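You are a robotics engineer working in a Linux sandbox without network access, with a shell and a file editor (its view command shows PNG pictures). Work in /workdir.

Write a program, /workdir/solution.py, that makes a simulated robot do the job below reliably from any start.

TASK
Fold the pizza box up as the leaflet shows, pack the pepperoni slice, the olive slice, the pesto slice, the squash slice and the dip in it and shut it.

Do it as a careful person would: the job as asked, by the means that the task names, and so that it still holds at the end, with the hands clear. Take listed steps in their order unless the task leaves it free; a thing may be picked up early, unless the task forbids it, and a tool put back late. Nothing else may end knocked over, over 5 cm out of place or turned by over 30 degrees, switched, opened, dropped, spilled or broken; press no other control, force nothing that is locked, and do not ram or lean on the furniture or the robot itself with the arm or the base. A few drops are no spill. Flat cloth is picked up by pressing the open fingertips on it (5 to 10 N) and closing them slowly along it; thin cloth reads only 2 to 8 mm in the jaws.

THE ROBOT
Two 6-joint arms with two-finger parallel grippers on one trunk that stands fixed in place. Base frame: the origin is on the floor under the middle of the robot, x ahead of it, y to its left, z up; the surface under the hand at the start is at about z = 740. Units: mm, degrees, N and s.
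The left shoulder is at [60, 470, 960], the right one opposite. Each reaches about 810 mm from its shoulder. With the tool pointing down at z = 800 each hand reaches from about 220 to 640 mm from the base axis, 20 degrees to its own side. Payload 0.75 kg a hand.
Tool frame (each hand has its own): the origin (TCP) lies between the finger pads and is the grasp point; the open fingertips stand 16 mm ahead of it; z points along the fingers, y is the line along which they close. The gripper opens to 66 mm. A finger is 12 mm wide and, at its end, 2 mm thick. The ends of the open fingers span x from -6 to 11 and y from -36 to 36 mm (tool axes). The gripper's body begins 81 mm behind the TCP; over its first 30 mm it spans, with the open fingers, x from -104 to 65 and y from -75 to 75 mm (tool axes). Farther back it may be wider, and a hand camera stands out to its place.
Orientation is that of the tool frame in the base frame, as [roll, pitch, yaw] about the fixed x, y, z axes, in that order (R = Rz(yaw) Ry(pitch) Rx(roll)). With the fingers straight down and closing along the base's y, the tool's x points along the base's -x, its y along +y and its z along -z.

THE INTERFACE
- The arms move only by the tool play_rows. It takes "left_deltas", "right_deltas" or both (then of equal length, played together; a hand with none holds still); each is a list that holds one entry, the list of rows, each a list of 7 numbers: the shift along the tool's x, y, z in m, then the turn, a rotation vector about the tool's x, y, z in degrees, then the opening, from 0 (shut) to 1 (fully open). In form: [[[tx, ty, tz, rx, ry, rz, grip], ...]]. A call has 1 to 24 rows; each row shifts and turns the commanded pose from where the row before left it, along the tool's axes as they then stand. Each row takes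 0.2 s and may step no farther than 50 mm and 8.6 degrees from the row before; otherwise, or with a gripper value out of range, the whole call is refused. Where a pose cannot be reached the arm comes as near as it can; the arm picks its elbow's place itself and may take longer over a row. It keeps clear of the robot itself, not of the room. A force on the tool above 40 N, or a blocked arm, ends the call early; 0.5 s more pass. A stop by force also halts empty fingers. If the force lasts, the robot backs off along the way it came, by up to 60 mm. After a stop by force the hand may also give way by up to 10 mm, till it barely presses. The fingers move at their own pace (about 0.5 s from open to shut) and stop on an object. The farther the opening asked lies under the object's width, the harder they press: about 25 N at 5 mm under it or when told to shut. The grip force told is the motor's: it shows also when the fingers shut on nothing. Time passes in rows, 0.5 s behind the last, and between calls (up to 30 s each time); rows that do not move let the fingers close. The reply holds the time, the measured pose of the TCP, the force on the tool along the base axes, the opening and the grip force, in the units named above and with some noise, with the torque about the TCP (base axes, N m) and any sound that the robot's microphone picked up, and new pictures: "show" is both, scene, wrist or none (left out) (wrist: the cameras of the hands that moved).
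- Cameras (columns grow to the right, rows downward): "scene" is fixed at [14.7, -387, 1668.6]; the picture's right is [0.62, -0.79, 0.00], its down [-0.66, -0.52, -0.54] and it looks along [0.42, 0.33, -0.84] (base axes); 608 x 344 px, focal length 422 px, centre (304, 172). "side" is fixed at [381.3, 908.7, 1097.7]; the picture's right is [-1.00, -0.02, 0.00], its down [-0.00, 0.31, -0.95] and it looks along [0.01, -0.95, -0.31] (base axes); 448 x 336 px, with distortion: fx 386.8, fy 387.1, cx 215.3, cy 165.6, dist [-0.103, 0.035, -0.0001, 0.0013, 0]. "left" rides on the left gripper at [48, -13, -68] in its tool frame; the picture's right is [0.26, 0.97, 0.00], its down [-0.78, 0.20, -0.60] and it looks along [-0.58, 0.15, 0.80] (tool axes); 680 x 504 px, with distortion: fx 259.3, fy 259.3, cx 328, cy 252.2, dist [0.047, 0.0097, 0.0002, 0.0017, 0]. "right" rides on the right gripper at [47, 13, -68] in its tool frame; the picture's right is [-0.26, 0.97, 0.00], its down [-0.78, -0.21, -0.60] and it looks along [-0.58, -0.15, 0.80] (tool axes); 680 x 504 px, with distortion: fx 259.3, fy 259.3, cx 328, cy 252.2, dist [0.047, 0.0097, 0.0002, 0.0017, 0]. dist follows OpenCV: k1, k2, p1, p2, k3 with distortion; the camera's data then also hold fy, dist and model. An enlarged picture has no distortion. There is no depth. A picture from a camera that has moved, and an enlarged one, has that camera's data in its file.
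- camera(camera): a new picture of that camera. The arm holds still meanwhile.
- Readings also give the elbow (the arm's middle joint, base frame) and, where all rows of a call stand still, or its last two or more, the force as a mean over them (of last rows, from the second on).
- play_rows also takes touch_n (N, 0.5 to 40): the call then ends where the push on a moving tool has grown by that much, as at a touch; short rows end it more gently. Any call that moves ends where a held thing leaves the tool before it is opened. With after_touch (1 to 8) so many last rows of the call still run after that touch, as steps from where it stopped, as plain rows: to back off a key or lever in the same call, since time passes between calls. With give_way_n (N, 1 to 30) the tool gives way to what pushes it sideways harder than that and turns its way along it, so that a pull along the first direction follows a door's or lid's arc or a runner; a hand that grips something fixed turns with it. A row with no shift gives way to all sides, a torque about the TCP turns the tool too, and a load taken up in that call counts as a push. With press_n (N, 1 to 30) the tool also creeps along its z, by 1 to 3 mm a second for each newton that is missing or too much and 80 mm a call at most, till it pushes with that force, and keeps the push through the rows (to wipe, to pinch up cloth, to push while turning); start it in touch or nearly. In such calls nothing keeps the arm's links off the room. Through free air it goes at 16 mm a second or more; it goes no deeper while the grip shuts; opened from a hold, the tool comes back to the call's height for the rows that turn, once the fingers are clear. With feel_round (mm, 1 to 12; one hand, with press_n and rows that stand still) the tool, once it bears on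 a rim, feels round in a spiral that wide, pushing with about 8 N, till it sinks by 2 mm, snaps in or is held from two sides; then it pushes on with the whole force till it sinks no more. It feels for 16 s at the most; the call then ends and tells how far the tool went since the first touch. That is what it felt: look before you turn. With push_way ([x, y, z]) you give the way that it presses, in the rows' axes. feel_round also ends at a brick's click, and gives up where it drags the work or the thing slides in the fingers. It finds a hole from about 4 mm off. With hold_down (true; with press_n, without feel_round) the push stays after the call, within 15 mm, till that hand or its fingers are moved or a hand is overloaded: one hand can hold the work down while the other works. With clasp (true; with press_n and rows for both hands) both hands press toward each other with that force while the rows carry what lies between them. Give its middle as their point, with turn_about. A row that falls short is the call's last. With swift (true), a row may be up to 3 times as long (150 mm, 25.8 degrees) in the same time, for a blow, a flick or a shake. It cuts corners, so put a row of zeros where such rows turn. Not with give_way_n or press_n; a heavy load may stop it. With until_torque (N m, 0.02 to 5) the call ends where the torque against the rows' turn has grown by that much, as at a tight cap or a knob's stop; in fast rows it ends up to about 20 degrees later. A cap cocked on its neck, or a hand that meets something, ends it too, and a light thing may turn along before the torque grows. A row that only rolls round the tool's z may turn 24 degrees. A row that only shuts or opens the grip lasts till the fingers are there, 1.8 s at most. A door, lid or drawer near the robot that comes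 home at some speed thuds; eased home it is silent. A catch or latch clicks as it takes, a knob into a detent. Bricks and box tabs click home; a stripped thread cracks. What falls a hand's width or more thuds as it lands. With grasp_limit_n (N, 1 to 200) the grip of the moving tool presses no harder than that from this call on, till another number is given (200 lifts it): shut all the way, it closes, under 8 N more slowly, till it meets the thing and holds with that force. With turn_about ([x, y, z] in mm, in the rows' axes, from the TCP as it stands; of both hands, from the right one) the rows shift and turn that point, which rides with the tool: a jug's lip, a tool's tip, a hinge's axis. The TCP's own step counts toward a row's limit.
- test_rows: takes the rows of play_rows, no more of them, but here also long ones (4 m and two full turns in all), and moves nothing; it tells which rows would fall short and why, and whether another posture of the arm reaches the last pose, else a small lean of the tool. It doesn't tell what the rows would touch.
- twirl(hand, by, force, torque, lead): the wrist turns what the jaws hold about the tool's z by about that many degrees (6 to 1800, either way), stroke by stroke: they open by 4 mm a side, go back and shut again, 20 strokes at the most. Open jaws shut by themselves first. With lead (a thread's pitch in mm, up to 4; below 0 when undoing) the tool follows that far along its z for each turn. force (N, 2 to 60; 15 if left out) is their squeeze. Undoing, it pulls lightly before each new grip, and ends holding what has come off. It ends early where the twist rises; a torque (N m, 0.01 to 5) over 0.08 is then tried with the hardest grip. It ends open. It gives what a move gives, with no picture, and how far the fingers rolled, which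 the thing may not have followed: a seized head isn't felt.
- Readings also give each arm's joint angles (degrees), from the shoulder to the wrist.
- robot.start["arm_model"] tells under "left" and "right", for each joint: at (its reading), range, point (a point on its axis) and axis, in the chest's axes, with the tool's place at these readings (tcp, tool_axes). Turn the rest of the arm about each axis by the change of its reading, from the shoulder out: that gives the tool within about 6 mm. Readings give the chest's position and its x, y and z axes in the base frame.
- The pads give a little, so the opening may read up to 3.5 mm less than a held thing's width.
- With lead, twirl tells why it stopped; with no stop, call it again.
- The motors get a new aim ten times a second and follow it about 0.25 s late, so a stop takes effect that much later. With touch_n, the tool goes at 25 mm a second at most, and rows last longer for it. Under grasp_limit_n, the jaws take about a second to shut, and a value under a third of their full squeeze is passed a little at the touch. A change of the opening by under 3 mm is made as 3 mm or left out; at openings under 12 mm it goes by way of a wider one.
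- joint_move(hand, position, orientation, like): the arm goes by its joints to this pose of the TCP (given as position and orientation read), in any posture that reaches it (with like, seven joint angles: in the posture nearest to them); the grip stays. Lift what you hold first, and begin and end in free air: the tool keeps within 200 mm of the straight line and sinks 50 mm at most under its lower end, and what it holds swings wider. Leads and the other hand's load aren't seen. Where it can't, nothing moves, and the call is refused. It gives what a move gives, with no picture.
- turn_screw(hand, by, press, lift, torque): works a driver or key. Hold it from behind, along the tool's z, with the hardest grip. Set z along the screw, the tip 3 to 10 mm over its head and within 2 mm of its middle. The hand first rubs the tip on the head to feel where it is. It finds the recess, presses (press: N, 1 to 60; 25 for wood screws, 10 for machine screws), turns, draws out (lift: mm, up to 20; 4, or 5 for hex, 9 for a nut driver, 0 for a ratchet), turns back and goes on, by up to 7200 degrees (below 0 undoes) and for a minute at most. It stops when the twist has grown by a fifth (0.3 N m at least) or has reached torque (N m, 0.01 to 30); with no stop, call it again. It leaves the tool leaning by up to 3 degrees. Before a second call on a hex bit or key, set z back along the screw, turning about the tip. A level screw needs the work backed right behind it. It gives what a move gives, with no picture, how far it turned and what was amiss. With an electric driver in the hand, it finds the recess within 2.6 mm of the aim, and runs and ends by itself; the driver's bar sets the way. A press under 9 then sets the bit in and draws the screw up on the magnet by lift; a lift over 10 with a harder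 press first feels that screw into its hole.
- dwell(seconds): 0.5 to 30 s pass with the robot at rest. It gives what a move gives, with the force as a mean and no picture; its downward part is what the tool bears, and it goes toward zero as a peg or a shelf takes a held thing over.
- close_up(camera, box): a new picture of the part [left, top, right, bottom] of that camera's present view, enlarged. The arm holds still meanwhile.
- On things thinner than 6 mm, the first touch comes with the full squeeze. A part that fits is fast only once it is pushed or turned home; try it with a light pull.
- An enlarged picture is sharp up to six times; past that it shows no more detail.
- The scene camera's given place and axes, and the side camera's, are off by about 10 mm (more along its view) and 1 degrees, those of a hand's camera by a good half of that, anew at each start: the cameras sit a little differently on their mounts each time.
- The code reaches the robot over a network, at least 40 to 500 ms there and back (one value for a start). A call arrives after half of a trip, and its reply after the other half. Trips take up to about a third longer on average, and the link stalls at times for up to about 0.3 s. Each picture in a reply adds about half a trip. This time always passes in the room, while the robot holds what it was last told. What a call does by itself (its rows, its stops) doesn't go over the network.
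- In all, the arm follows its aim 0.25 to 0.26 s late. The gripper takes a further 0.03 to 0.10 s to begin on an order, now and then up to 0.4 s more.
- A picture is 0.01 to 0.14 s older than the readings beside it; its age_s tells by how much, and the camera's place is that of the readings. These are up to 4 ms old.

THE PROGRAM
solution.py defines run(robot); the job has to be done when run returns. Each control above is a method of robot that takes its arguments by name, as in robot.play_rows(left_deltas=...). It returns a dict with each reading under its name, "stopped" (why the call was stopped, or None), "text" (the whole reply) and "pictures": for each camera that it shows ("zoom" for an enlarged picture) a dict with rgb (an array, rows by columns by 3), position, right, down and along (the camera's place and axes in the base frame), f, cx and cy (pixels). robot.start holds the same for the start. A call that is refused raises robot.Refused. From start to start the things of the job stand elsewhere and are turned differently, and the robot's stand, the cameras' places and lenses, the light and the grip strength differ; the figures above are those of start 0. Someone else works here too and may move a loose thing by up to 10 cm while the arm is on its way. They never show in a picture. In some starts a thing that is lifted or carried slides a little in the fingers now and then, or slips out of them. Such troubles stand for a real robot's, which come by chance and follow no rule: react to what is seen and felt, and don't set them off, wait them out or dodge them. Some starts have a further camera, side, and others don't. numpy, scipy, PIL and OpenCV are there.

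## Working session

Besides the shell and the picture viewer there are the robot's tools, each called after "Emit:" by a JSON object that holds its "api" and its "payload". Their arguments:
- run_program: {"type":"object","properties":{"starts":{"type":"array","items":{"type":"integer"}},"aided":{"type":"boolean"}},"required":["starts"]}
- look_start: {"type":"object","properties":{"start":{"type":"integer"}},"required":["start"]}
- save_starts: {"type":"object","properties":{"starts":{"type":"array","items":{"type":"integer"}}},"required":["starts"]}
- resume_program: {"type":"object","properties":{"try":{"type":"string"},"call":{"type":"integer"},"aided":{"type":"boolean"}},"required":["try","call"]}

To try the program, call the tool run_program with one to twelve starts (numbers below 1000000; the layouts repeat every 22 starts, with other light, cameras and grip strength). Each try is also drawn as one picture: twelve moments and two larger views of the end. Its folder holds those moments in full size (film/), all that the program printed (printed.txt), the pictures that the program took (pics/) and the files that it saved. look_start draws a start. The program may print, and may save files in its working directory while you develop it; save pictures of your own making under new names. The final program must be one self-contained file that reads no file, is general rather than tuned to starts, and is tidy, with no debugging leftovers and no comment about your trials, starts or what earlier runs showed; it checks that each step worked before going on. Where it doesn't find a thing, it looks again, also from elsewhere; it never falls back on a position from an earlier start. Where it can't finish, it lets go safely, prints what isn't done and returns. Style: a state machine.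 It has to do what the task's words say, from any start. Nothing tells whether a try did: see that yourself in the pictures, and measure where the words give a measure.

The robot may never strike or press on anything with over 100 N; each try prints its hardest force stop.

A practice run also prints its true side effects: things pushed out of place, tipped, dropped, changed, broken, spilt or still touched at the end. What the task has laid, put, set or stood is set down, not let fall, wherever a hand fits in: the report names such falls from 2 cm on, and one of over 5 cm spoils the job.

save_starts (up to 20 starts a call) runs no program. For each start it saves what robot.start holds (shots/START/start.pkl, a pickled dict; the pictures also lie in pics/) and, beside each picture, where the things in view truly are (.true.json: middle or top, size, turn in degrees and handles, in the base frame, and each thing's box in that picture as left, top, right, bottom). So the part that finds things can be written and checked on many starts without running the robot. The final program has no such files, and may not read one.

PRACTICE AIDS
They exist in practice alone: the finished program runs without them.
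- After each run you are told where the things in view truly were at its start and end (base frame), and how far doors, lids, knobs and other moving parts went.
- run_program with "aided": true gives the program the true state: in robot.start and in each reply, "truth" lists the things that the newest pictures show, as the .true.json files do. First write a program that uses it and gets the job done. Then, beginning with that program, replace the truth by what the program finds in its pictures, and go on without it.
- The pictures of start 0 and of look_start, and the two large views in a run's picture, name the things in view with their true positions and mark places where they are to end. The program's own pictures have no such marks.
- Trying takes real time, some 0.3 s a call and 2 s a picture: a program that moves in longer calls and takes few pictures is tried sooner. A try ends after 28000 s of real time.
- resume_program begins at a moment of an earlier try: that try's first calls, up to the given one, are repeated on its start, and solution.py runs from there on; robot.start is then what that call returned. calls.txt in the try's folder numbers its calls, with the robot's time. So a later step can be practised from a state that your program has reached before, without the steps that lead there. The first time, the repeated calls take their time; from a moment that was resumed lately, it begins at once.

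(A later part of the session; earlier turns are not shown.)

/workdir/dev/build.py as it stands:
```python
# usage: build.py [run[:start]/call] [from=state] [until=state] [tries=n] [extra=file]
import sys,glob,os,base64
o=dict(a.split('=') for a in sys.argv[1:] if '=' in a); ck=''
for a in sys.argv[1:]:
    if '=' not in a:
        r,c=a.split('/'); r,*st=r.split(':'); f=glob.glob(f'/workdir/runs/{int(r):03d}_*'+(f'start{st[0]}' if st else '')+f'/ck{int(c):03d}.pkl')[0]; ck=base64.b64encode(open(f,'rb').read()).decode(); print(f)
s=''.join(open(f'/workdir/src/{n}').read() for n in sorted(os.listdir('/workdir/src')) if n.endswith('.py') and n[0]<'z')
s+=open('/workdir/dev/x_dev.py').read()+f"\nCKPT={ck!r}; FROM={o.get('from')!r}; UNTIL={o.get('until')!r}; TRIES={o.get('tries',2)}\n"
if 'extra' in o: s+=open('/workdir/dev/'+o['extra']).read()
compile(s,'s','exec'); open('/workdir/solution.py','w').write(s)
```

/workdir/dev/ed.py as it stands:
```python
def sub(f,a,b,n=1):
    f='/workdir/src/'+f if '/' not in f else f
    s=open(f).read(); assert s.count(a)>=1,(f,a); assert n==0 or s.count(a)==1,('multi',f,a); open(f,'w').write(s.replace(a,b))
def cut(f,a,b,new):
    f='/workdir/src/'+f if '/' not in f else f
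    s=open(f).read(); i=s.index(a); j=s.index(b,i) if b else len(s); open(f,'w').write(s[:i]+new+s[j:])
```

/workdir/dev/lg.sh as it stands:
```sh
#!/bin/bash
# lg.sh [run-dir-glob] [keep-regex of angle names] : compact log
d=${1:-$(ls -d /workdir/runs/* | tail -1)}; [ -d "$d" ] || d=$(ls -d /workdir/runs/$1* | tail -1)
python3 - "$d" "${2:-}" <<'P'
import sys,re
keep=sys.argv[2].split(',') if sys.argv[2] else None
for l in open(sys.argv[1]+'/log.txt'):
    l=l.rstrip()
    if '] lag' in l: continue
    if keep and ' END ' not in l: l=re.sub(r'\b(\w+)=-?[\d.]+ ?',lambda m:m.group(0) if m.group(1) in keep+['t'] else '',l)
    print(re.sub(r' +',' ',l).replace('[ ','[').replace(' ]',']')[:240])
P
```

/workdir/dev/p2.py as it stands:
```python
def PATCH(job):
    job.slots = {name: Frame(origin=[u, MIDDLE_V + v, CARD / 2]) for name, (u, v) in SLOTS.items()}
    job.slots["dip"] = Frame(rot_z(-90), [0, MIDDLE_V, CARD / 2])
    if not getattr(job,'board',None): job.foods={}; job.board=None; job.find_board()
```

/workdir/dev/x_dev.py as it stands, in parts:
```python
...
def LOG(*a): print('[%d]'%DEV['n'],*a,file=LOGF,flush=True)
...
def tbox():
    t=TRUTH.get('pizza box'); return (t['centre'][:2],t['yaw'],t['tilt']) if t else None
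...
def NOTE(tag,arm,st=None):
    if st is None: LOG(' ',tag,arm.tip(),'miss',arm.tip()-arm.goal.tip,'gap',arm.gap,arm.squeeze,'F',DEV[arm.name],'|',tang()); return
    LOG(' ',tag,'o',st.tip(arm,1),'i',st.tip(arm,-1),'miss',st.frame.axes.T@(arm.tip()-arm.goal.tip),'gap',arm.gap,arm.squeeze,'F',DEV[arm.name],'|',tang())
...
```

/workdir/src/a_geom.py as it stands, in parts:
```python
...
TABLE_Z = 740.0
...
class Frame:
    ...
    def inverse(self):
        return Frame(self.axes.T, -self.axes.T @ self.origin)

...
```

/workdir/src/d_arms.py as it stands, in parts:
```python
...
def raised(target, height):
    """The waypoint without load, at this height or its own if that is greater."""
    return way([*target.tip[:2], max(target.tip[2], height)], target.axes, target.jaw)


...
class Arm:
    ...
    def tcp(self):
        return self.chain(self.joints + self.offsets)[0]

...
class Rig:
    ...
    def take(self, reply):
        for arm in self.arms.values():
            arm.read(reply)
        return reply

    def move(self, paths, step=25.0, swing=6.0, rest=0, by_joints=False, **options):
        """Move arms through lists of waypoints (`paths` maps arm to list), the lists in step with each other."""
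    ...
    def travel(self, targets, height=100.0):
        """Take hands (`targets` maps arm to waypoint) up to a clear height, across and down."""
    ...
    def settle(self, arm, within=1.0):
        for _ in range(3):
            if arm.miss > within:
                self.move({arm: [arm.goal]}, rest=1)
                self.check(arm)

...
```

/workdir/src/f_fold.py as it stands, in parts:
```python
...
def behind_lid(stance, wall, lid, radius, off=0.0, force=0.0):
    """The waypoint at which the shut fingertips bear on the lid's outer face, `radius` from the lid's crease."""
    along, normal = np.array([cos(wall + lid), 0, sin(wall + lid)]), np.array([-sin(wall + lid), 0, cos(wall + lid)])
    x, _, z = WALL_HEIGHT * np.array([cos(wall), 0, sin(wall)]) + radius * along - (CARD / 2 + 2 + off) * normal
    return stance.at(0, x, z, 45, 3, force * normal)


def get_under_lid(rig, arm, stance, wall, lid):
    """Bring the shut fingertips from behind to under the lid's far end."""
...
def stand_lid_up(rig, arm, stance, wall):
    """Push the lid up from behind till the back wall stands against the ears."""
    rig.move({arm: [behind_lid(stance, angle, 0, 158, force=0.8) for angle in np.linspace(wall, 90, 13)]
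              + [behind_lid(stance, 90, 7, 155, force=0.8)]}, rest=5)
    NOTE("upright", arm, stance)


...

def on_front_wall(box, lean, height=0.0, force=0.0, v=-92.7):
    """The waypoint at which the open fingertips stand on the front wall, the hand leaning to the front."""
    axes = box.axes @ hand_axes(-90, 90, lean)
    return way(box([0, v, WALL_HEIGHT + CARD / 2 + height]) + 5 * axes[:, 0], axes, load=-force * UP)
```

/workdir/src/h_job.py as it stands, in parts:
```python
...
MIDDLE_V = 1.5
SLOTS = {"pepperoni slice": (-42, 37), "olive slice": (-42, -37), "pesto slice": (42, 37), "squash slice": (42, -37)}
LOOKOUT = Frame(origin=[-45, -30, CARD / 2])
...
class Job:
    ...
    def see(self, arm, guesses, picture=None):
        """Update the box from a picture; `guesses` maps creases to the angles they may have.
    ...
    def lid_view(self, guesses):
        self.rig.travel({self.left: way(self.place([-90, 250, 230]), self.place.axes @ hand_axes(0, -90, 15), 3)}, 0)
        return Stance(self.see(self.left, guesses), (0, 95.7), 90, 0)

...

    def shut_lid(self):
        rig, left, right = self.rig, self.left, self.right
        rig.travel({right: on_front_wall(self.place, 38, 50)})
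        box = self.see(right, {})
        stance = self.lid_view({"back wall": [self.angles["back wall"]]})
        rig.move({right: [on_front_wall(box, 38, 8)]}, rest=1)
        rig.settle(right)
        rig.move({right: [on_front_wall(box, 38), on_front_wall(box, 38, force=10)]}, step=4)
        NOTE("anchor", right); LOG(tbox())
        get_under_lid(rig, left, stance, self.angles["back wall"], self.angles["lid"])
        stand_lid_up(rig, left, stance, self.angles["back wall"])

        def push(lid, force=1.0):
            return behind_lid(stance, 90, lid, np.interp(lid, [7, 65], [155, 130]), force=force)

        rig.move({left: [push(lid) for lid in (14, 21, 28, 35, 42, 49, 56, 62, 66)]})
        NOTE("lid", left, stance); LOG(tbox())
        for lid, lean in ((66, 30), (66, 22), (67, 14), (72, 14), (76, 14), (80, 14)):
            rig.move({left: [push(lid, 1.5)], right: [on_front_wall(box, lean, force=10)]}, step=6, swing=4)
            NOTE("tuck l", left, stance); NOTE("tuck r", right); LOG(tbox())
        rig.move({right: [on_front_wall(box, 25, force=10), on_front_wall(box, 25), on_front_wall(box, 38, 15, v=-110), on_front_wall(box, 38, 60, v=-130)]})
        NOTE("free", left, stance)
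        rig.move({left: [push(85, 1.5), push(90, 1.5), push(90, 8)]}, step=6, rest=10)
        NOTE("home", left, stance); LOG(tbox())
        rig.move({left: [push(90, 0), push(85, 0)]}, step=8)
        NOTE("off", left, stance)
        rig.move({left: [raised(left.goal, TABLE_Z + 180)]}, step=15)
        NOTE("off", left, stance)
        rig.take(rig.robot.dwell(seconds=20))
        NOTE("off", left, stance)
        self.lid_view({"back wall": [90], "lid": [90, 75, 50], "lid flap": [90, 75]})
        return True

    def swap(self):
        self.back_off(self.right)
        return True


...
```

```bash
cd /workdir/dev; ../dev/lg.sh "" lf | grep "tuck r" | cut -c1-120
cat > /tmp/e.py <<'E'
import sys; sys.path.insert(0,'/workdir/dev')
from ed import *
sub('h_job.py','(-42, 37), "olive slice": (-42, -37), "pesto slice": (42, 37), "squash slice": (42, -37)','(-44, 37), "olive slice": (-44, -37), "pesto slice": (36, 37), "squash slice": (36, -37)')
sub('f_fold.py','force=0.0, v=-92.7)','force=0.0, v=-91.0)')
cut('h_job.py','    def shut_lid(self):','    def swap(self):','''    def shut_lid(self):
        """Push the lid over from behind, while the right hand pins the box by its front wall and guides the flap in."""
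        rig, left, right = self.rig, self.left, self.right
        rig.travel({right: on_front_wall(self.place, 38, 50)})
        box = self.see(right, {})
        stance = self.lid_view({"back wall": [self.angles["back wall"]]})
        rig.move({right: [on_front_wall(box, 38, 8)]}, rest=1)
        rig.settle(right)
        rig.move({right: [on_front_wall(box, 38), on_front_wall(box, 38, force=12)]}, step=4)
        NOTE("anchor", right); LOG(tbox())
        get_under_lid(rig, left, stance, self.angles["back wall"], self.angles["lid"])
        stand_lid_up(rig, left, stance, self.angles["back wall"])

        def push(lid, force=1.0):
            return behind_lid(stance, 90, lid, np.interp(lid, [7, 65], [155, 130]), force=force)

        rig.move({left: [push(lid) for lid in (14, 21, 28, 35, 42, 49, 56, 62, 66)]})
        NOTE("lid", left, stance); LOG(tbox())
        v = -89.0
        for lid, lean in ((66, 30), (66, 22), (67, 13), (71, 13), (75, 13), (79, 13), (83, 13)):
            rig.move({left: [push(lid, 1.5)], right: [on_front_wall(box, lean, force=12, v=v)]}, step=6, swing=4)
            behind = box.inverse(right.tcp([-2.5, 0, 16]))[1]
            v = np.clip(v - 91 - behind, -91, -82)
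            NOTE("tuck l", left, stance); NOTE("tuck r %.1f %.1f" % (behind, v), right); LOG(tbox())
        rig.move({right: [on_front_wall(box, 18), on_front_wall(box, 25, 12), on_front_wall(box, 38, 25, v=-110), on_front_wall(box, 38, 60, v=-130)]})
        NOTE("free", left, stance)
        rig.move({left: [push(86, 1.5), push(91, 1.5), push(91, 8)]}, step=6, rest=15)
        NOTE("home", left, stance); LOG(tbox())
        rig.move({left: [push(91, 0), push(86, 0), raised(push(86, 0), TABLE_Z + 180)]}, step=12)
        rig.take(rig.robot.dwell(seconds=5))
        self.lid_view({"back wall": [90], "lid": [90, 75, 50], "lid flap": [90, 75]})
        return True

''')
E
python3 /tmp/e.py; python3 build.py 49/529 from="pepperoni slice" extra=p2.py
```

```text
[662] tuck r [393.7 -167.2 794.7] miss [-0.6 -1.1 -1.4] gap 64.1 0.0 F [0. -0. 2.] | lf=75.8 
[663] tuck r [392. -171. 792.9] miss [-2.3 -5.3 -2.6] gap 64.3 0.5 F [-7. -6. 4.] | lf=79.9 
[664] tuck r [392.4 -170. 792.9] miss [-1.9 -4.4 -1.8] gap 63.6 0.0 F [-9. -9. 14.] | lf=91.1 
[665] tuck r [392.4 -169.6 792.8] miss [-1.9 -4.1 -1.9] gap 63.6 0.0 F [-5. -6. 13.] | lf=96.2 
[666] tuck r [392.5 -169.7 792.8] miss [-1.8 -4.2 -2.] gap 63.6 0.0 F [-5. -5. 14.] | lf=99 
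[667] tuck r [394.3 -172.2 791.9] miss [0. -6.6 -2.9] gap 64.1 0.1 F [-3. -4. 11.] | lf=96.5 
/workdir/runs/049_start8/ck529.pkl
```

Emit:
{"api": "resume_program", "payload": {"try": "049_start8", "call": 529, "aided": true}}

```text
start 8: the program ran to its end; ended at 1488 s after 143 calls; force stops 0; side effects: none; picture: runs/056_start8/film.png
truly, at the start (base frame, mm): pizza box middle [355.0, 49.0, 741.0], turned 3.0 degrees; pepperoni slice middle [326.0, -290.0, 759.0], turned -89.0 degrees; pizza box inside top [355.0, 50.0, 742.0], turned 3.0 degrees; olive slice middle [332.0, -380.0, 759.0], turned -88.0 degrees; pesto slice middle [434.0, -284.0, 759.0], turned -84.0 degrees; squash slice middle [440.0, -374.0, 759.0], turned -88.0 degrees; dip middle [539.0, -323.0, 760.0], turned -87.0 degrees; pizza box left front ear middle [245.0, -78.0, 741.0], turned to -0.0 degrees (shut 90.0, open 0.0); pizza box front wall middle [361.0, -72.0, 741.0], turned to -0.0 degrees (shut 90.0, open 0.0); pizza box left side middle [239.0, 44.0, 741.0], turned to 0.0 degrees (shut 90.0, open 0.0); pizza box wall top middle [362.0, -100.0, 741.0], turned to -0.0 degrees (shut 90.0, open 0.0); pizza box inner wall middle [363.0, -128.0, 741.0], turned to -0.0 degrees (shut 90.0, open 0.0); pizza box right front ear middle [477.0, -68.0, 741.0], turned to -0.0 degrees (shut 90.0, open 0.0); pizza box right side middle [472.0, 54.0, 741.0], turned to 0.0 degrees (shut 90.0, open 0.0); pizza box left back ear middle [234.0, 164.0, 741.0], turned to 0.0 degrees (shut 90.0, open 0.0); pizza box back wall middle [350.0, 170.0, 741.0], turned to -0.0 degrees (shut 90.0, open 0.0)
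truly, at the end (base frame, mm): pizza box middle [399.0, -78.0, 741.0], turned -1.0 degrees; pepperoni slice middle [360.0, -19.0, 751.0], turned -89.0 degrees; pizza box inside top [399.0, -77.0, 742.0], turned -1.0 degrees; olive slice middle [359.0, -129.0, 751.0], turned -90.0 degrees; pesto slice middle [443.0, -21.0, 751.0], turned -94.0 degrees; squash slice middle [437.0, -130.0, 751.0], turned -89.0 degrees; dip middle [401.0, -75.0, 753.0], turned -178.0 degrees; pizza box wall top middle [397.0, -171.0, 792.0], turned to 91.2 degrees (shut 90.0, open 0.0); pizza box front wall middle [397.0, -174.0, 767.0], turned to 89.5 degrees (shut 90.0, open 0.0); pizza box inner wall middle [397.0, -168.0, 767.0], turned to 88.0 degrees (shut 90.0, open 0.0); pizza box lid flap middle [397.0, -164.0, 764.0], turned to 86.0 degrees (shut 90.0, open 0.0); pizza box lid middle [399.0, -72.0, 789.0], turned to 93.9 degrees (shut 90.0, open 0.0); serving board middle [434.0, -329.0, 745.0], turned -87.0 degrees; pizza box right lid wing middle [486.0, -77.0, 768.0], turned to 90.3 degrees (shut 90.0, open 0.0); pizza box right side middle [490.0, -80.0, 767.0], turned to 89.5 degrees (shut 90.0, open 0.0); pizza box left lid wing middle [311.0, -74.0, 768.0], turned to 88.0 degrees (shut 90.0, open 0.0)
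truly, parts that move: pizza box left front ear turns from 90 (shut) to 0 (open) degrees: -0 at the start, -0 to 90.9 on the way, 89.6 at the end; pizza box front wall turns from 90 (shut) to 0 (open) degrees: -0 at the start, -0 to 90.5 on the way, 89.5 at the end; pizza box left side turns from 90 (shut) to 0 (open) degrees: 0 at the start, 0 to 89.5 on the way, 89.5 at the end; pizza box wall top turns from 90 (shut) to 0 (open) degrees: -0 at the start, -0 to 91.2 on the way, 91.2 at the end; pizza box inner wall turns from 90 (shut) to 0 (open) degrees: -0 at the start, -0 to 88 on the way, 88 at the end; pizza box right front ear turns from 90 (shut) to 0 (open) degrees: -0 at the start, -0 to 90.9 on the way, 89.6 at the end; pizza box right side turns from 90 (shut) to 0 (open) degrees: 0 at the start, 0 to 89.5 on the way, 89.5 at the end; pizza box left back ear turns from 90 (shut) to 0 (open) degrees: 0 at the start, 0 to 89.5 on the way, 89.5 at the end
calls 672 wt=91.2 iw=88 fw=89.5 ffe=89.6 ns=89.5 fs=89.5 nbe=89.5 fbe=87.9 lf=86 lid=93.9 bw=27.9 fg=90.3 ng=88 nfe=89.6
```

```bash
cd /workdir; dev/lg.sh "" lf,lid | grep "END\|TEXT\|edges\|tuck\|home\|see l\|anchor\|gripped" | cut -c1-150
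```

```text
[540] gripped [326.7 -287.8 756.9] miss [1.1 1.2 0.9] gap 43.2 5.4 F [-4. -4. 2.] | lf=74.8 lid=-1 
[550] END pepperoni slice True ([398.0, -78.0], -1.0, 0)
[560] gripped [329. -379.6 756.1] miss [0.5 -0.1 0.1] gap 49.5 4.5 F [-3. -1. 3.] | lf=74.8 lid=-1 
[570] END olive slice True ([398.0, -78.0], -1.0, 0)
[580] gripped [433.1 -281.2 757.8] miss [3. 1.5 1.8] gap 46.8 2.1 F [-3. -3. 3.] | lf=74.8 lid=-1 
[590] END pesto slice True ([398.0, -78.0], -1.0, 0)
[600] gripped [437.7 -374.7 756.2] miss [2. -1.3 0.2] gap 51.7 3.6 F [-4. -1. 1.] | lf=74.8 lid=-1 
[609] END squash slice True ([398.0, -78.0], -1.0, 0)
[613] edges [np.float64(9.148595566267868), np.float64(-10.832214448134295)]
[621] edges [np.float64(32.79066313153428), np.float64(-25.525344627157892)]
[623] edges [np.float64(13.820066859795695), np.float64(-9.568548590953192)]
[631] edges [np.float64(32.102976077625), np.float64(-26.15658024353865)]
[631] END room for the dip True ([398.0, -78.0], -1.0, 0)
[638] gripped [538.7 -320.6 755.9] miss [3.6 1.4 -0.1] gap 48.3 4.1 F [1. 1. 3.] | lf=74.8 lid=-1.1 
[648] END dip True ([398.0, -78.0], -1.0, 0)
[652] see l 248 302 [394.4 -74.9] -1.0 lf=75 lid=0 | T ([398.0, -78.0], -1.0, 0) lf=74.8 
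[655] anchor [394.4 -165.9 794.9] miss [0. -0.8 -1.9] gap 64.3 0.1 F [3. 2. 14.] | lf=74.8 
[660] tuck l o [-119.3 5.9 107.2] i [-120.7 5.9 108.6] miss [-2.5 5.9 1.3] gap 2.0 0.0 F [-5. 9. 6.] | lf=79.3 lid=64.1 
[660] tuck r -92.8 -87.2 [394.7 -166.5 794.1] miss [0.4 -3.9 -2.1] gap 64.3 0.1 F [-4. -4. 4.] | lf=79.3 lid=64.1 
[661] tuck l o [-119.6 5.6 107.2] i [-121.3 5.6 109.] miss [-3. 5.6 1.5] gap 2.4 0.1 F [-4. 8. 4.] | lf=92.1 lid=64.3 
[661] tuck r -91.8 -86.4 [394.8 -165.3 793.6] miss [0.4 -4.7 -1.9] gap 63.9 0.1 F [-8. -7. 11.] | lf=92.1 lid=64.3 
[662] tuck l o [-119.9 5.5 105.1] i [-121.3 5.5 106.5] miss [-2.2 5.5 1.3] gap 2.0 0.1 F [-8. 11. 4.] | lf=101.4 lid=65.8 
[662] tuck r -91.4 -86.0 [394.9 -164.6 792.7] miss [0.4 -5.1 -2.1] gap 63.8 0.1 F [-7. -9. 15.] | lf=101.4 lid=65.8 
[663] tuck l o [-122.8 5.6 96.7] i [-124.2 5.6 98.2] miss [-1.6 5.6 1.3] gap 2.0 0.0 F [-8. 10. 6.] | lf=104.6 lid=69.4 
[663] tuck r -91.4 -85.7 [394.9 -164.6 792.7] miss [0.4 -5.4 -2.1] gap 63.8 0.1 F [-3. -6. 15.] | lf=104.6 lid=69.4 
[664] tuck l o [-125.5 5.6 87.1] i [-126.9 5.6 88.5] miss [-1.4 5.6 0.3] gap 2.0 0.0 F [-9. 12. 6.] | lf=106.9 lid=73.8 
[664] tuck r -91.4 -85.2 [394.8 -164.6 792.7] miss [0.4 -5.9 -2.1] gap 63.8 0.1 F [-5. -6. 17.] | lf=106.9 lid=73.8 
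[665] tuck l o [-127.5 4.2 80.5] i [-128.9 4.2 81.9] miss [-1.2 4.2 2.5] gap 2.0 0.1 F [-9. 12. 7.] | lf=105 lid=78.8 
[665] tuck r -92.0 -84.2 [395.4 -165.3 792.9] miss [0.9 -6.9 -1.9] gap 64.3 0.1 F [-4. -6. 15.] | lf=105 lid=78.8 
[666] tuck l o [-128.8 3.2 74.5] i [-130.2 3.2 75.9] miss [-0.8 3.2 5.4] gap 2.0 0.0 F [-10. 15. 10.] | lf=102.7 lid=83.4 
[666] tuck r -92.4 -82.8 [396.5 -165.7 792.7] miss [2. -8.4 -2.1] gap 64.1 0.0 F [-6. -9. 16.] | lf=102.7 lid=83.4 
[668] home o [-129.5 4.7 47.3] i [-130.2 4.7 48.] miss [0.2 4.7 -4.1] gap 1.0 0.0 F [-1. 1. 12.] | lf=85.9 lid=94 
[672] see l 301 376 [395.3 -75.7] -0.9 lf=75 lid=87 | T ([399.0, -78.0], -1.0, 0) lf=86 lid=93.9 
[672] END shut True wt=91.2 iw=88 fw=89.5 ffe=89.6 ns=89.5 fs=89.5 nbe=89.5 fbe=87.9 lf=86 lid=93.9 bw=27.9 fg=90.3 ng=88 nfe=89.6 ([399.0, -78.0], -1
```

```bash
cd /workdir; wc -l src/*.py dev/*.py; cat src/a_geom.py src/b_pic.py
```

```text
   136 src/a_geom.py
   117 src/b_pic.py
   192 src/c_box.py
   190 src/d_arms.py
    78 src/e_cal.py
   262 src/f_fold.py
    89 src/g_food.py
   453 src/h_job.py
    27 dev/an2.py
    41 dev/an3.py
    10 dev/an4.py
    15 dev/an5.py
     8 dev/an6.py
    10 dev/build.py
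    30 dev/e1.py
    19 dev/e2.py
    26 dev/e3.py
    23 dev/e4.py
    33 dev/e5.py
    27 dev/e6.py
    40 dev/e7.py
     6 dev/ed.py
     1 dev/ex.py
    52 dev/fing.py
    32 dev/kin.py
    50 dev/lib0.py
    45 dev/mock.py
     5 dev/mock_x.py
    18 dev/mont.py
    80 dev/mot.py
    25 dev/off.py
     2 dev/p1.py
     4 dev/p2.py
    17 dev/rect.py
    13 dev/t2.py
    14 dev/t3.py
    11 dev/t4.py
     9 dev/t5.py
    13 dev/t_cal.py
    13 dev/t_search.py
    13 dev/top.py
    89 dev/vis0.py
    45 dev/x1.py
    22 dev/x2.py
    31 dev/x3.py
    30 dev/x_cal.py
    68 dev/x_dev.py
    13 dev/x_raw.py
  2547 total
"""Fold a pizza box from its flat blank, pack four slices and a dip, and shut it.

Lengths are in mm, angles in degrees, forces in N.  The box frame has its origin
in the middle of the box's floor, u across the box, v toward the lid and z up.
"""
from collections import namedtuple
from itertools import product

import cv2
import numpy as np
from scipy.optimize import least_squares
from scipy.spatial.transform import Rotation

TABLE_Z = 740.0
UP = np.array([0.0, 0.0, 1.0])


class Trouble(Exception):
    """A step cannot be completed."""


# ---------------------------------------------------------------- geometry

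def sin(a):
    return np.sin(np.radians(a))


def cos(a):
    return np.cos(np.radians(a))


def norm(v):
    return float(np.linalg.norm(v))


def wrap(a, period=360.0):
    return (a + period / 2) % period - period / 2


def turn(vector):
    return cv2.Rodrigues(np.radians(np.asarray(vector, float)))[0]


def turn_of(matrix):
    return Rotation.from_matrix(matrix).as_rotvec(degrees=True)


def rot_x(a):
    return turn([a, 0, 0])


def rot_y(a):
    return turn([0, a, 0])


def rot_z(a):
    return turn([0, 0, a])


def grid(half_x, half_y, cell):
    """Level points about the origin, x along the columns and y down the rows."""
    xs, ys = (np.arange(-int(half / cell), int(half / cell) + 1) * cell for half in (half_x, half_y))
    return np.stack(np.broadcast_arrays(xs[None], ys[:, None], 0.0), -1)


def block_corners(size):
    """The corners of a block that stands on the origin."""
    return np.array(list(product((-0.5, 0.5), (-0.5, 0.5), (0, 1)))) * size


class Frame:
    """A rigid placement; calling it maps points from it to its parent."""

    def __init__(self, axes=np.eye(3), origin=(0, 0, 0)):
        self.axes, self.origin = np.array(axes, float), np.array(origin, float)

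    def __call__(self, points):
        return np.asarray(points, float) @ self.axes.T + self.origin

    def __matmul__(self, other):
        return Frame(self.axes @ other.axes, self(other.origin))

    @property
    def inverse(self):
        return Frame(self.axes.T, -self.axes.T @ self.origin)

    @property
    def yaw(self):
        return np.degrees(np.arctan2(self.axes[1, 0], self.axes[0, 0]))


# -------------------------------------------------------------- kinematics

UPPER_ARM = np.array([60.0, 0.0, 300.0])
FOREARM = 300.0
WRIST_TO_TCP = 199.7
TCP_TO_TIP = np.array([2.4, 0.0, 16.0])
OPEN = 66.0
FLANGE_TO_TOOL = rot_y(90)


def chain(shoulder, side, q):
    """The TCP frame, and a point and the direction of each joint's axis."""
    waist = rot_z(side * q[0])
    elbow = shoulder + waist @ rot_y(q[1]) @ UPPER_ARM
    forearm = waist @ rot_y(q[1] + q[2] - 90)
    wrist = elbow + forearm[:, 0] * FOREARM
    rolled = forearm @ rot_x(side * q[3])
    axes = rolled @ rot_y(q[4]) @ rot_x(side * q[5]) @ FLANGE_TO_TOOL
    points = np.array([shoulder, shoulder, elbow, wrist, wrist, wrist])
    ways = np.array([side * UP, waist[:, 1], waist[:, 1], side * forearm[:, 0], rolled[:, 1], side * axes[:, 2]])
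    return Frame(axes, wrist + axes[:, 2] * WRIST_TO_TCP), points, ways


def joints_for(shoulder, side, tcp, like):
    """The joint angles nearest to `like` that give this TCP frame."""
    wrist = tcp([0, 0, -WRIST_TO_TCP]) - shoulder
    upper, kink = norm(UPPER_ARM), np.degrees(np.arctan2(UPPER_ARM[0], UPPER_ARM[2]))
    waist = np.degrees(np.arctan2(wrist[1], wrist[0]))
    bend = np.degrees(np.arccos(np.clip((wrist @ wrist - upper**2 - FOREARM**2) / (2 * upper * FOREARM), -1, 1)))
    lean = np.degrees(np.arctan2(norm(wrist[:2]), wrist[2])
                      - np.arctan2(FOREARM * sin(bend), upper + FOREARM * cos(bend)))
    m = (rot_z(waist) @ rot_y(lean + bend - 90)).T @ tcp.axes @ FLANGE_TO_TOOL.T
    roll, pitch, spin = np.degrees([np.arctan2(m[1, 0], -m[2, 0]), np.arccos(np.clip(m[0, 0], -1, 1)),
                                    np.arctan2(m[0, 1], m[0, 2])])
    arm = [side * waist, lean - kink, bend + kink]
    options = (np.array(arm + [side * roll, pitch, side * spin]),
               np.array(arm + [wrap(side * roll + 180), -pitch, wrap(side * spin + 180)]))
    return min(options, key=lambda q: np.abs(q - like)[3:5].sum())


def hand_axes(facing, toward=0.0, tilt=0.0):
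    """Fingers down and the camera looking to azimuth `facing`, then tilted to point to azimuth `toward`."""
    return turn(np.array([sin(toward), -cos(toward), 0]) * tilt) @ rot_z(facing) @ np.diag([-1.0, 1.0, -1.0])


# ---------------------------------------------------------------- pictures

class Picture:
    """A camera's picture; `frame` places the camera (x right, y down, z ahead)."""

    def __init__(self, data, frame=None):
        self.rgb = cv2.GaussianBlur(np.asarray(data["rgb"], np.float32), (0, 0), 0.7)
        self.size = np.array(self.rgb.shape[1::-1])
        self.focal = np.array([data["f"], data.get("fy") or data["f"]])
        self.centre = np.array([data["cx"], data["cy"]]) - 0.5
        self.dist = np.zeros(5) if data.get("dist") is None else np.array(data["dist"], float)
        u, _, v = np.linalg.svd(np.array([data["right"], data["down"], data["along"]], float).T)
        self.frame = frame or Frame(u @ v, data["position"])
        self.blocked = np.zeros(self.rgb.shape[:2], np.uint8)

    def block_fingers(self, mount, gap):
        """Mark where the camera's own hand hides the view."""
        for finger in (-1, 1):
            solid = [[x + slope_x * back, finger * (gap / 2 + y + slope_y * back), 17 - back]
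                     for back in range(0, 70, 10) for x, slope_x in ((-4, -0.34), (9, 0.21))
                     for y, slope_y in ((-1, 0.09), (3, 0.41))]
            self.block(mount.inverse(solid))

    def block(self, points):
        """Leave out what a convex solid covers; its points are given in the camera's frame."""
        pixels = np.round(self.project(points[points[:, 2] > 10])).astype(np.int32)
        if len(pixels) > 2:
            cv2.fillConvexPoly(self.blocked, cv2.convexHull(pixels), 1)

    def project(self, points):
        """Pixels of points given in the camera's frame."""
        k1, k2, p1, p2, k3 = self.dist
        depth = np.maximum(points[..., 2], 1.0)
        x, y = np.clip(points[..., 0] / depth, -9, 9), np.clip(points[..., 1] / depth, -9, 9)
        r2 = np.minimum(x * x + y * y, 4.0)
        gain = 1 + r2 * (k1 + r2 * (k2 + r2 * k3))
        bent = [x * gain + 2 * p1 * x * y + p2 * (r2 + 2 * x * x), y * gain + p1 * (r2 + 2 * y * y) + 2 * p2 * x * y]
        return np.stack(bent, -1) * self.focal + self.centre

    def pixels(self, points):
        return self.project(self.frame.inverse(points))

    def shows(self, pixels, margin=4):
        inside = np.all((pixels > margin) & (pixels < self.size - 1 - margin), -1)
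        index = np.where(inside[..., None], pixels, 0).astype(int)
        return inside & (self.blocked[index[..., 1], index[..., 0]] == 0)

    def colours(self, pixels):
        return sample(self.rgb, pixels)


def sample(image, pixels):
    pixels = pixels.astype(np.float32)
    return cv2.remap(image, pixels[..., 0], pixels[..., 1], cv2.INTER_LINEAR, borderMode=cv2.BORDER_CONSTANT)


def strongest(score, offsets, spread):
    """Per row: the sub-pixel offset of the best score, favouring small offsets, and that score."""
    k = np.clip(np.argmax(score * np.exp(-0.5 * (offsets / spread)**2), 1), 1, len(offsets) - 2)
    a, b, c = (score[np.arange(len(k)), k + i] for i in (-1, 0, 1))
    return offsets[k] + (offsets[1] - offsets[0]) * np.clip(0.5 * (a - c) / (a - 2 * b + c - 1e-6), -1, 1), b


def robust_step(residual, x, spread, noise):
    """One Gauss-Newton step with a zero-mean prior; returns the new x and its information matrix."""
    r = residual(x)
    jacobian = np.stack([(residual(x + 0.01 * e) - r) / 0.01 for e in np.eye(len(x))], 1)
    weight = 1 / (1 + (r / (2 * noise))**2) / (3 * noise**2)
    prior = np.diag(1 / np.asarray(spread, float)**2)
    information = jacobian.T @ (jacobian * weight[:, None]) + prior
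    return x - np.linalg.solve(information, jacobian.T @ (weight * r) + prior @ x), information


def fingertip_edges():
    """Points on the open fingertips' outline, and its direction there, in the TCP frame."""
    back = np.arange(2.0, 27.0, 2.0)[:, None]
    edges = (([7.37, 35.0, 16.0], [0.21, 0.41, -1.0], back, 1), ([-2.5, 33.0, 16.0], [1.0, 0.0, 0.0], back[:8] / 2, 1),
             ([-2.5, 33.0, 16.0], [-0.34, 0.09, -1.0], back, -1))
    points, ways = [], []
    for finger in (-1, 1):
        for start, way, lengths, sense in edges:
            points.append((start + lengths * way) * [1, finger, 1])
            ways.append(np.ones_like(lengths) * way * [1, finger, 1] * sense * finger)
    return np.vstack(points), np.vstack(ways)


def fit_mount(pictures, mount):
    """Correct a hand camera's mount by its own open fingertips; returns the correction and its information."""
    points, ways = fingertip_edges()
    picture = pictures[0]
    not_finger = np.mean([np.abs(p.rgb[..., 0] - p.rgb[..., 2]) + p.rgb.mean(-1) / 2 for p in pictures], 0)

    def outline(x, where=points):
        return picture.project(corrected(mount, x).inverse(where))

    def refine(x):
        for reach in (12, 8, 5, 3, 2):
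            along = outline(x, points + 0.1 * ways) - outline(x)
            normal = along[:, ::-1] * [1, -1] / np.linalg.norm(along, axis=1)[:, None]
            offsets = np.arange(-reach - 2, reach + 2.1, 0.5)
            profile = sample(not_finger, outline(x)[:, None] + offsets[:, None] * normal[:, None])
            offset, strength = strongest(profile[:, 4:] - profile[:, :-4], offsets[2:-2], reach)
            edge = outline(x) + offset[:, None] * normal
            for _ in range(3):
                x, information = robust_step(lambda y: ((outline(y) - edge) * normal).sum(1)[strength > 4],
                                             x, [0.5] * 3 + [5] * 3, max(0.3, reach / 6))
        return strength[np.abs(offset) < 0.7].sum(), x, information

    starts = [np.array([0, 0, 0, dx, dy, 0.0]) for dx in (-8, 0, 8) for dy in (-7, 0, 7)]
    return max(map(refine, starts), key=lambda fit: fit[0])[1:]


def corrected(frame, x):
    """The frame turned about its own origin by x[:3] and shifted by x[3:], both in its parent's axes."""
    return Frame(turn(x[:3]) @ frame.axes, frame.origin + x[3:6])
```

```bash
cd /workdir; cat src/c_box.py
```

```text
# ----------------------------------------------------------------- the box

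CARD = 2.4
FLOOR_Z = TABLE_Z + CARD / 2
Panel = namedtuple("Panel", "parent pivot axis outline")


def both_halves(half):
    return half + other_half(half)


def other_half(outline):
    return [(-u, v) for u, v in reversed(outline)]


SIDE = [(91.3, -93.3), (141.6, -93.3), (141.6, 93.3), (91.3, 93.3)]
FRONT_EAR = [(93.8, -152.7), (130, -152.7), (140.3, -132), (140.3, -92.8), (93.8, -92.8)]
BACK_EAR = [(93.8, 92.8), (140.3, 92.8), (140.3, 130.5), (130.3, 150), (93.8, 150)]
WING = [(86.2, 152.3), (93, 153.5), (101, 158.5), (109, 166), (117, 176.5), (124, 188), (130.3, 200),
        (130.3, 307), (87.5, 323), (86.2, 323)]
INNER = [(33, -201), (35, -203.3), (66, -203.3), (68, -201), (85.5, -201), (88.7, -152)]
PANELS = {
    "floor": Panel(None, None, None, both_halves([(91.3, -95.7), (91.3, 95.7)])),
    "far side": Panel("floor", (91.3, 0), (0, -1), SIDE),
    "near side": Panel("floor", (-91.3, 0), (0, 1), other_half(SIDE)),
    "far front ear": Panel("far side", (117, -92.8), (-1, 0), FRONT_EAR),
    "near front ear": Panel("near side", (-117, -92.8), (-1, 0), other_half(FRONT_EAR)),
    "far back ear": Panel("far side", (117, 92.8), (1, 0), BACK_EAR),
    "near back ear": Panel("near side", (-117, 92.8), (1, 0), other_half(BACK_EAR)),
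    "front wall": Panel("floor", (0, -95.7), (-1, 0), both_halves([(92.3, -146.2), (92.3, -95.7)])),
    "wall top": Panel("front wall", (0, -146.2), (-1, 0), both_halves([(89, -152), (89, -146.2)])),
    "inner wall": Panel("wall top", (0, -152), (-1, 0), both_halves(INNER)),
    "back wall": Panel("floor", (0, 95.7), (1, 0), both_halves([(91.7, 95.7), (91.7, 146.5)])),
    "lid": Panel("back wall", (0, 146.5), (1, 0), both_halves([(87.5, 146.5), (87.5, 329.5)])),
    "far wing": Panel("lid", (86.2, 238), (0, -1), WING),
    "near wing": Panel("lid", (-86.2, 238), (0, 1), other_half(WING)),
    "lid flap": Panel("lid", (0, 329.5), (1, 0), both_halves([(82.3, 329.5), (71.3, 372.5)])),
}


def rim(outline, spacing=5.0):
    """Points round an outline, and the unit direction of the outline at each."""
    corners = np.array([(u, v, 0.0) for u, v in outline])
    points, ways = [], []
    for a, b in zip(corners, np.roll(corners, -1, 0)):
        count = max(1, int(norm(b - a) / spacing))
        points.append(a + (b - a) * (np.arange(count)[:, None] + 0.5) / count)
        ways.append(np.tile((b - a) / norm(b - a), (count, 1)))
    return np.vstack(points), np.vstack(ways)


RIMS = {name: rim(panel.outline) for name, panel in PANELS.items()}
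RIM_PANEL = np.concatenate([[name] * len(points) for name, (points, _) in RIMS.items()])


def panel_frames(angles):
    frames = {"floor": Frame()}
    for name, panel in PANELS.items():
        if panel.parent:
            axes, pivot = turn(np.array([*panel.axis, 0.0]) * angles.get(name, 0.0)), np.array([*panel.pivot, 0.0])
            frames[name] = frames[panel.parent] @ Frame(axes, pivot - axes @ pivot)
    return frames


def rim_points(angles, face=0.0, along=0.0):
    """All rim points in the box frame, moved toward the inner face and along the rim by these lengths."""
    frames = panel_frames(angles)
    face = np.broadcast_to(face, len(RIM_PANEL))
    return np.vstack([frames[name](points + along * ways + face[RIM_PANEL == name, None] * UP)
                      for name, (points, ways) in RIMS.items()])


def warmth(colours):
    """Positive on card, negative on the table, near zero on the robot."""
    return (colours[..., 0] - colours[..., 2]) / (colours.sum(-1) + 30)


def card_mask(picture, view, angles):
    """Where the box covers the picture; `view` maps the box frame to the camera's."""
    mask = np.zeros(picture.size[::-1], np.uint8)
    for face in (-CARD / 2, CARD / 2):
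        points = view(rim_points(angles, face))
        pixels = np.round(picture.project(points) * 8).astype(np.int32)
        for name in PANELS:
            chosen = (RIM_PANEL == name) & (points[:, 2] > 15)
            if chosen.sum() > 2:
                cv2.fillPoly(mask, [pixels[chosen]], 1, shift=3)
    return mask


def silhouette(picture, view, angles):
    """The rim points that lie on the box's outline in this view, their face and their outward normal."""
    middle = view(rim_points(angles))
    pixels = picture.project(middle)
    along = picture.project(view(rim_points(angles, along=0.5))) - pixels
    normal = along[:, ::-1] * [1, -1] / (np.linalg.norm(along, axis=1)[:, None] + 1e-9)
    thick = picture.project(view(rim_points(angles, CARD / 2))) - pixels
    half = np.abs((thick * normal).sum(1))[:, None]
    mask = card_mask(picture, view, angles).astype(np.float32)
    covered = [sum(sample(mask, (pixels + sense * (half + d) * normal)[None])[0] for d in (2.5, 5)) > 0.3
               for sense in (1, -1)]
    normal *= np.where(covered[0], -1, 1)[:, None]
    chosen = (covered[0] != covered[1]) & picture.shows(pixels) & (middle[:, 2] > 30)
    return chosen, np.sign((thick * normal).sum(1)) * CARD / 2, normal


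def card_edges(picture, pixels, normal, reach):
    """Search along each normal for card giving way to the table; returns offsets and where one was found."""
    offsets = np.arange(-reach - 4, reach + 4.1, 0.5)
    colours = picture.colours(pixels[:, None] + offsets[:, None] * normal[:, None])
    warm, red = warmth(colours), colours[..., 0] - colours[..., 2]
    plausible = (warm[:, :-16] > 0.06) & (warm[:, 16:] < -0.015) & (colours[:, 16:, 2] > 40)
    offset, strength = strongest((red[:, 6:-10] - red[:, 10:-6]) * plausible, offsets[8:-8], reach)
    return offset, strength > 6


Sighting = namedtuple("Sighting", "place seen angles information agree expected")


def fit_box(picture, place, angles, slack, drift=(0.01, 0.01), hinges=(), reaches=(14, 8, 4, 3, 3), guess=()):
    """Fit the box's outline to a picture.

    `slack` and `drift` give the doubt (degrees, mm) in the camera's pose and in the box's place on the
    table; `hinges` maps the creases to be measured to the doubt in their angles.  `seen` in the result is
    the box's frame as this camera's hand must take it, with the hand's own small error folded in.
    """
    hinges = dict(hinges)
    spread = [slack[0]] * 3 + [slack[1]] * 3 + [drift[0], drift[1], drift[1]] + list(hinges.values())

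    def state(x):
        moved = corrected(place, [0, 0, x[6], x[7], x[8], 0])
        folded = {**angles, **{name: angles.get(name, 0.0) + d for name, d in zip(hinges, x[9:])}}
        return moved, corrected(picture.frame, x).inverse @ moved, folded

    x = np.concatenate([guess, np.zeros(len(spread) - len(guess))])
    for reach in reaches:
        _, view, folded = state(x)
        chosen, face, normal = silhouette(picture, view, folded)
        if chosen.sum() < 8:
            return None
        fixed = rim_points(angles, face)

        def outline(y):
            _, view, folded = state(y)
            return picture.project(view(rim_points(folded, face) if hinges else fixed))[chosen]

        normal = normal[chosen]
        offset, found = card_edges(picture, outline(x), normal, reach)
        edge = outline(x) + offset[:, None] * normal
        for _ in range(3):
            x, information = robust_step(lambda y: ((outline(y) - edge) * normal).sum(1)[found],
                                         x, spread, max(0.4, reach / 8))
    moved, view, folded = state(x)
    good = found & (np.abs(((outline(x) - edge) * normal).sum(1)) < 1.2)
    return Sighting(moved, picture.frame @ view, folded, information, RIM_PANEL[chosen][good], RIM_PANEL[chosen])


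def best_fit(fits):
    return max(filter(None, fits), key=lambda s: len(s.agree) - 0.3 * len(s.expected), default=None)


def box_faces(angles):
    frames = panel_frames(angles)
    return [frames[name]([(u, v, 0) for u, v in panel.outline]) for name, panel in PANELS.items()]


def search(picture, faces, place, span, yaws, cell=5.0):
    """Where near `place` a tan thing made of these faces best matches the picture; returns a score too."""
    half, eye = int(420 / cell), picture.frame.origin
    ground = grid(span[0] + half * cell, span[1] + half * cell, cell) + place.origin
    ahead = picture.frame.inverse(ground)
    pixels = picture.project(ahead)
    warm = warmth(picture.colours(pixels)) * (picture.shows(pixels) & (ahead[..., 2] > 50))
    evidence = (warm > 0.07) * np.float32(1) - (warm < -0.03) * np.float32(1.5)
    best = (-np.inf, place)
    for yaw in yaws:
        turned, shape = corrected(place, [0, 0, yaw, 0, 0, 0]), np.zeros((2 * half + 1,) * 2, np.uint8)
        for corners in map(turned, faces):
            shadow = eye + (corners - eye) * (eye[2] - place.origin[2]) / np.maximum(eye[2] - corners[:, 2:], 30)
            cv2.fillPoly(shape, [np.round((shadow - place.origin)[:, :2] / cell + half).astype(np.int32)], 1)
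        ring = cv2.dilate(shape, np.ones((int(60 / cell) + 1,) * 2, np.uint8)) - shape
        score = cv2.matchTemplate(evidence, (shape - 1.5 * ring).astype(np.float32), cv2.TM_CCORR) / shape.sum()
        row, column = np.unravel_index(np.argmax(score), score.shape)
        if score[row, column] > best[0]:
            best = score[row, column], Frame(turned.axes, ground[row + half, column + half])
    return best


def search_blank(picture):
    return search(picture, box_faces({}), Frame(origin=[425, 0, FLOOR_Z]), (195, 220), range(-60, 61, 4))[1]
```

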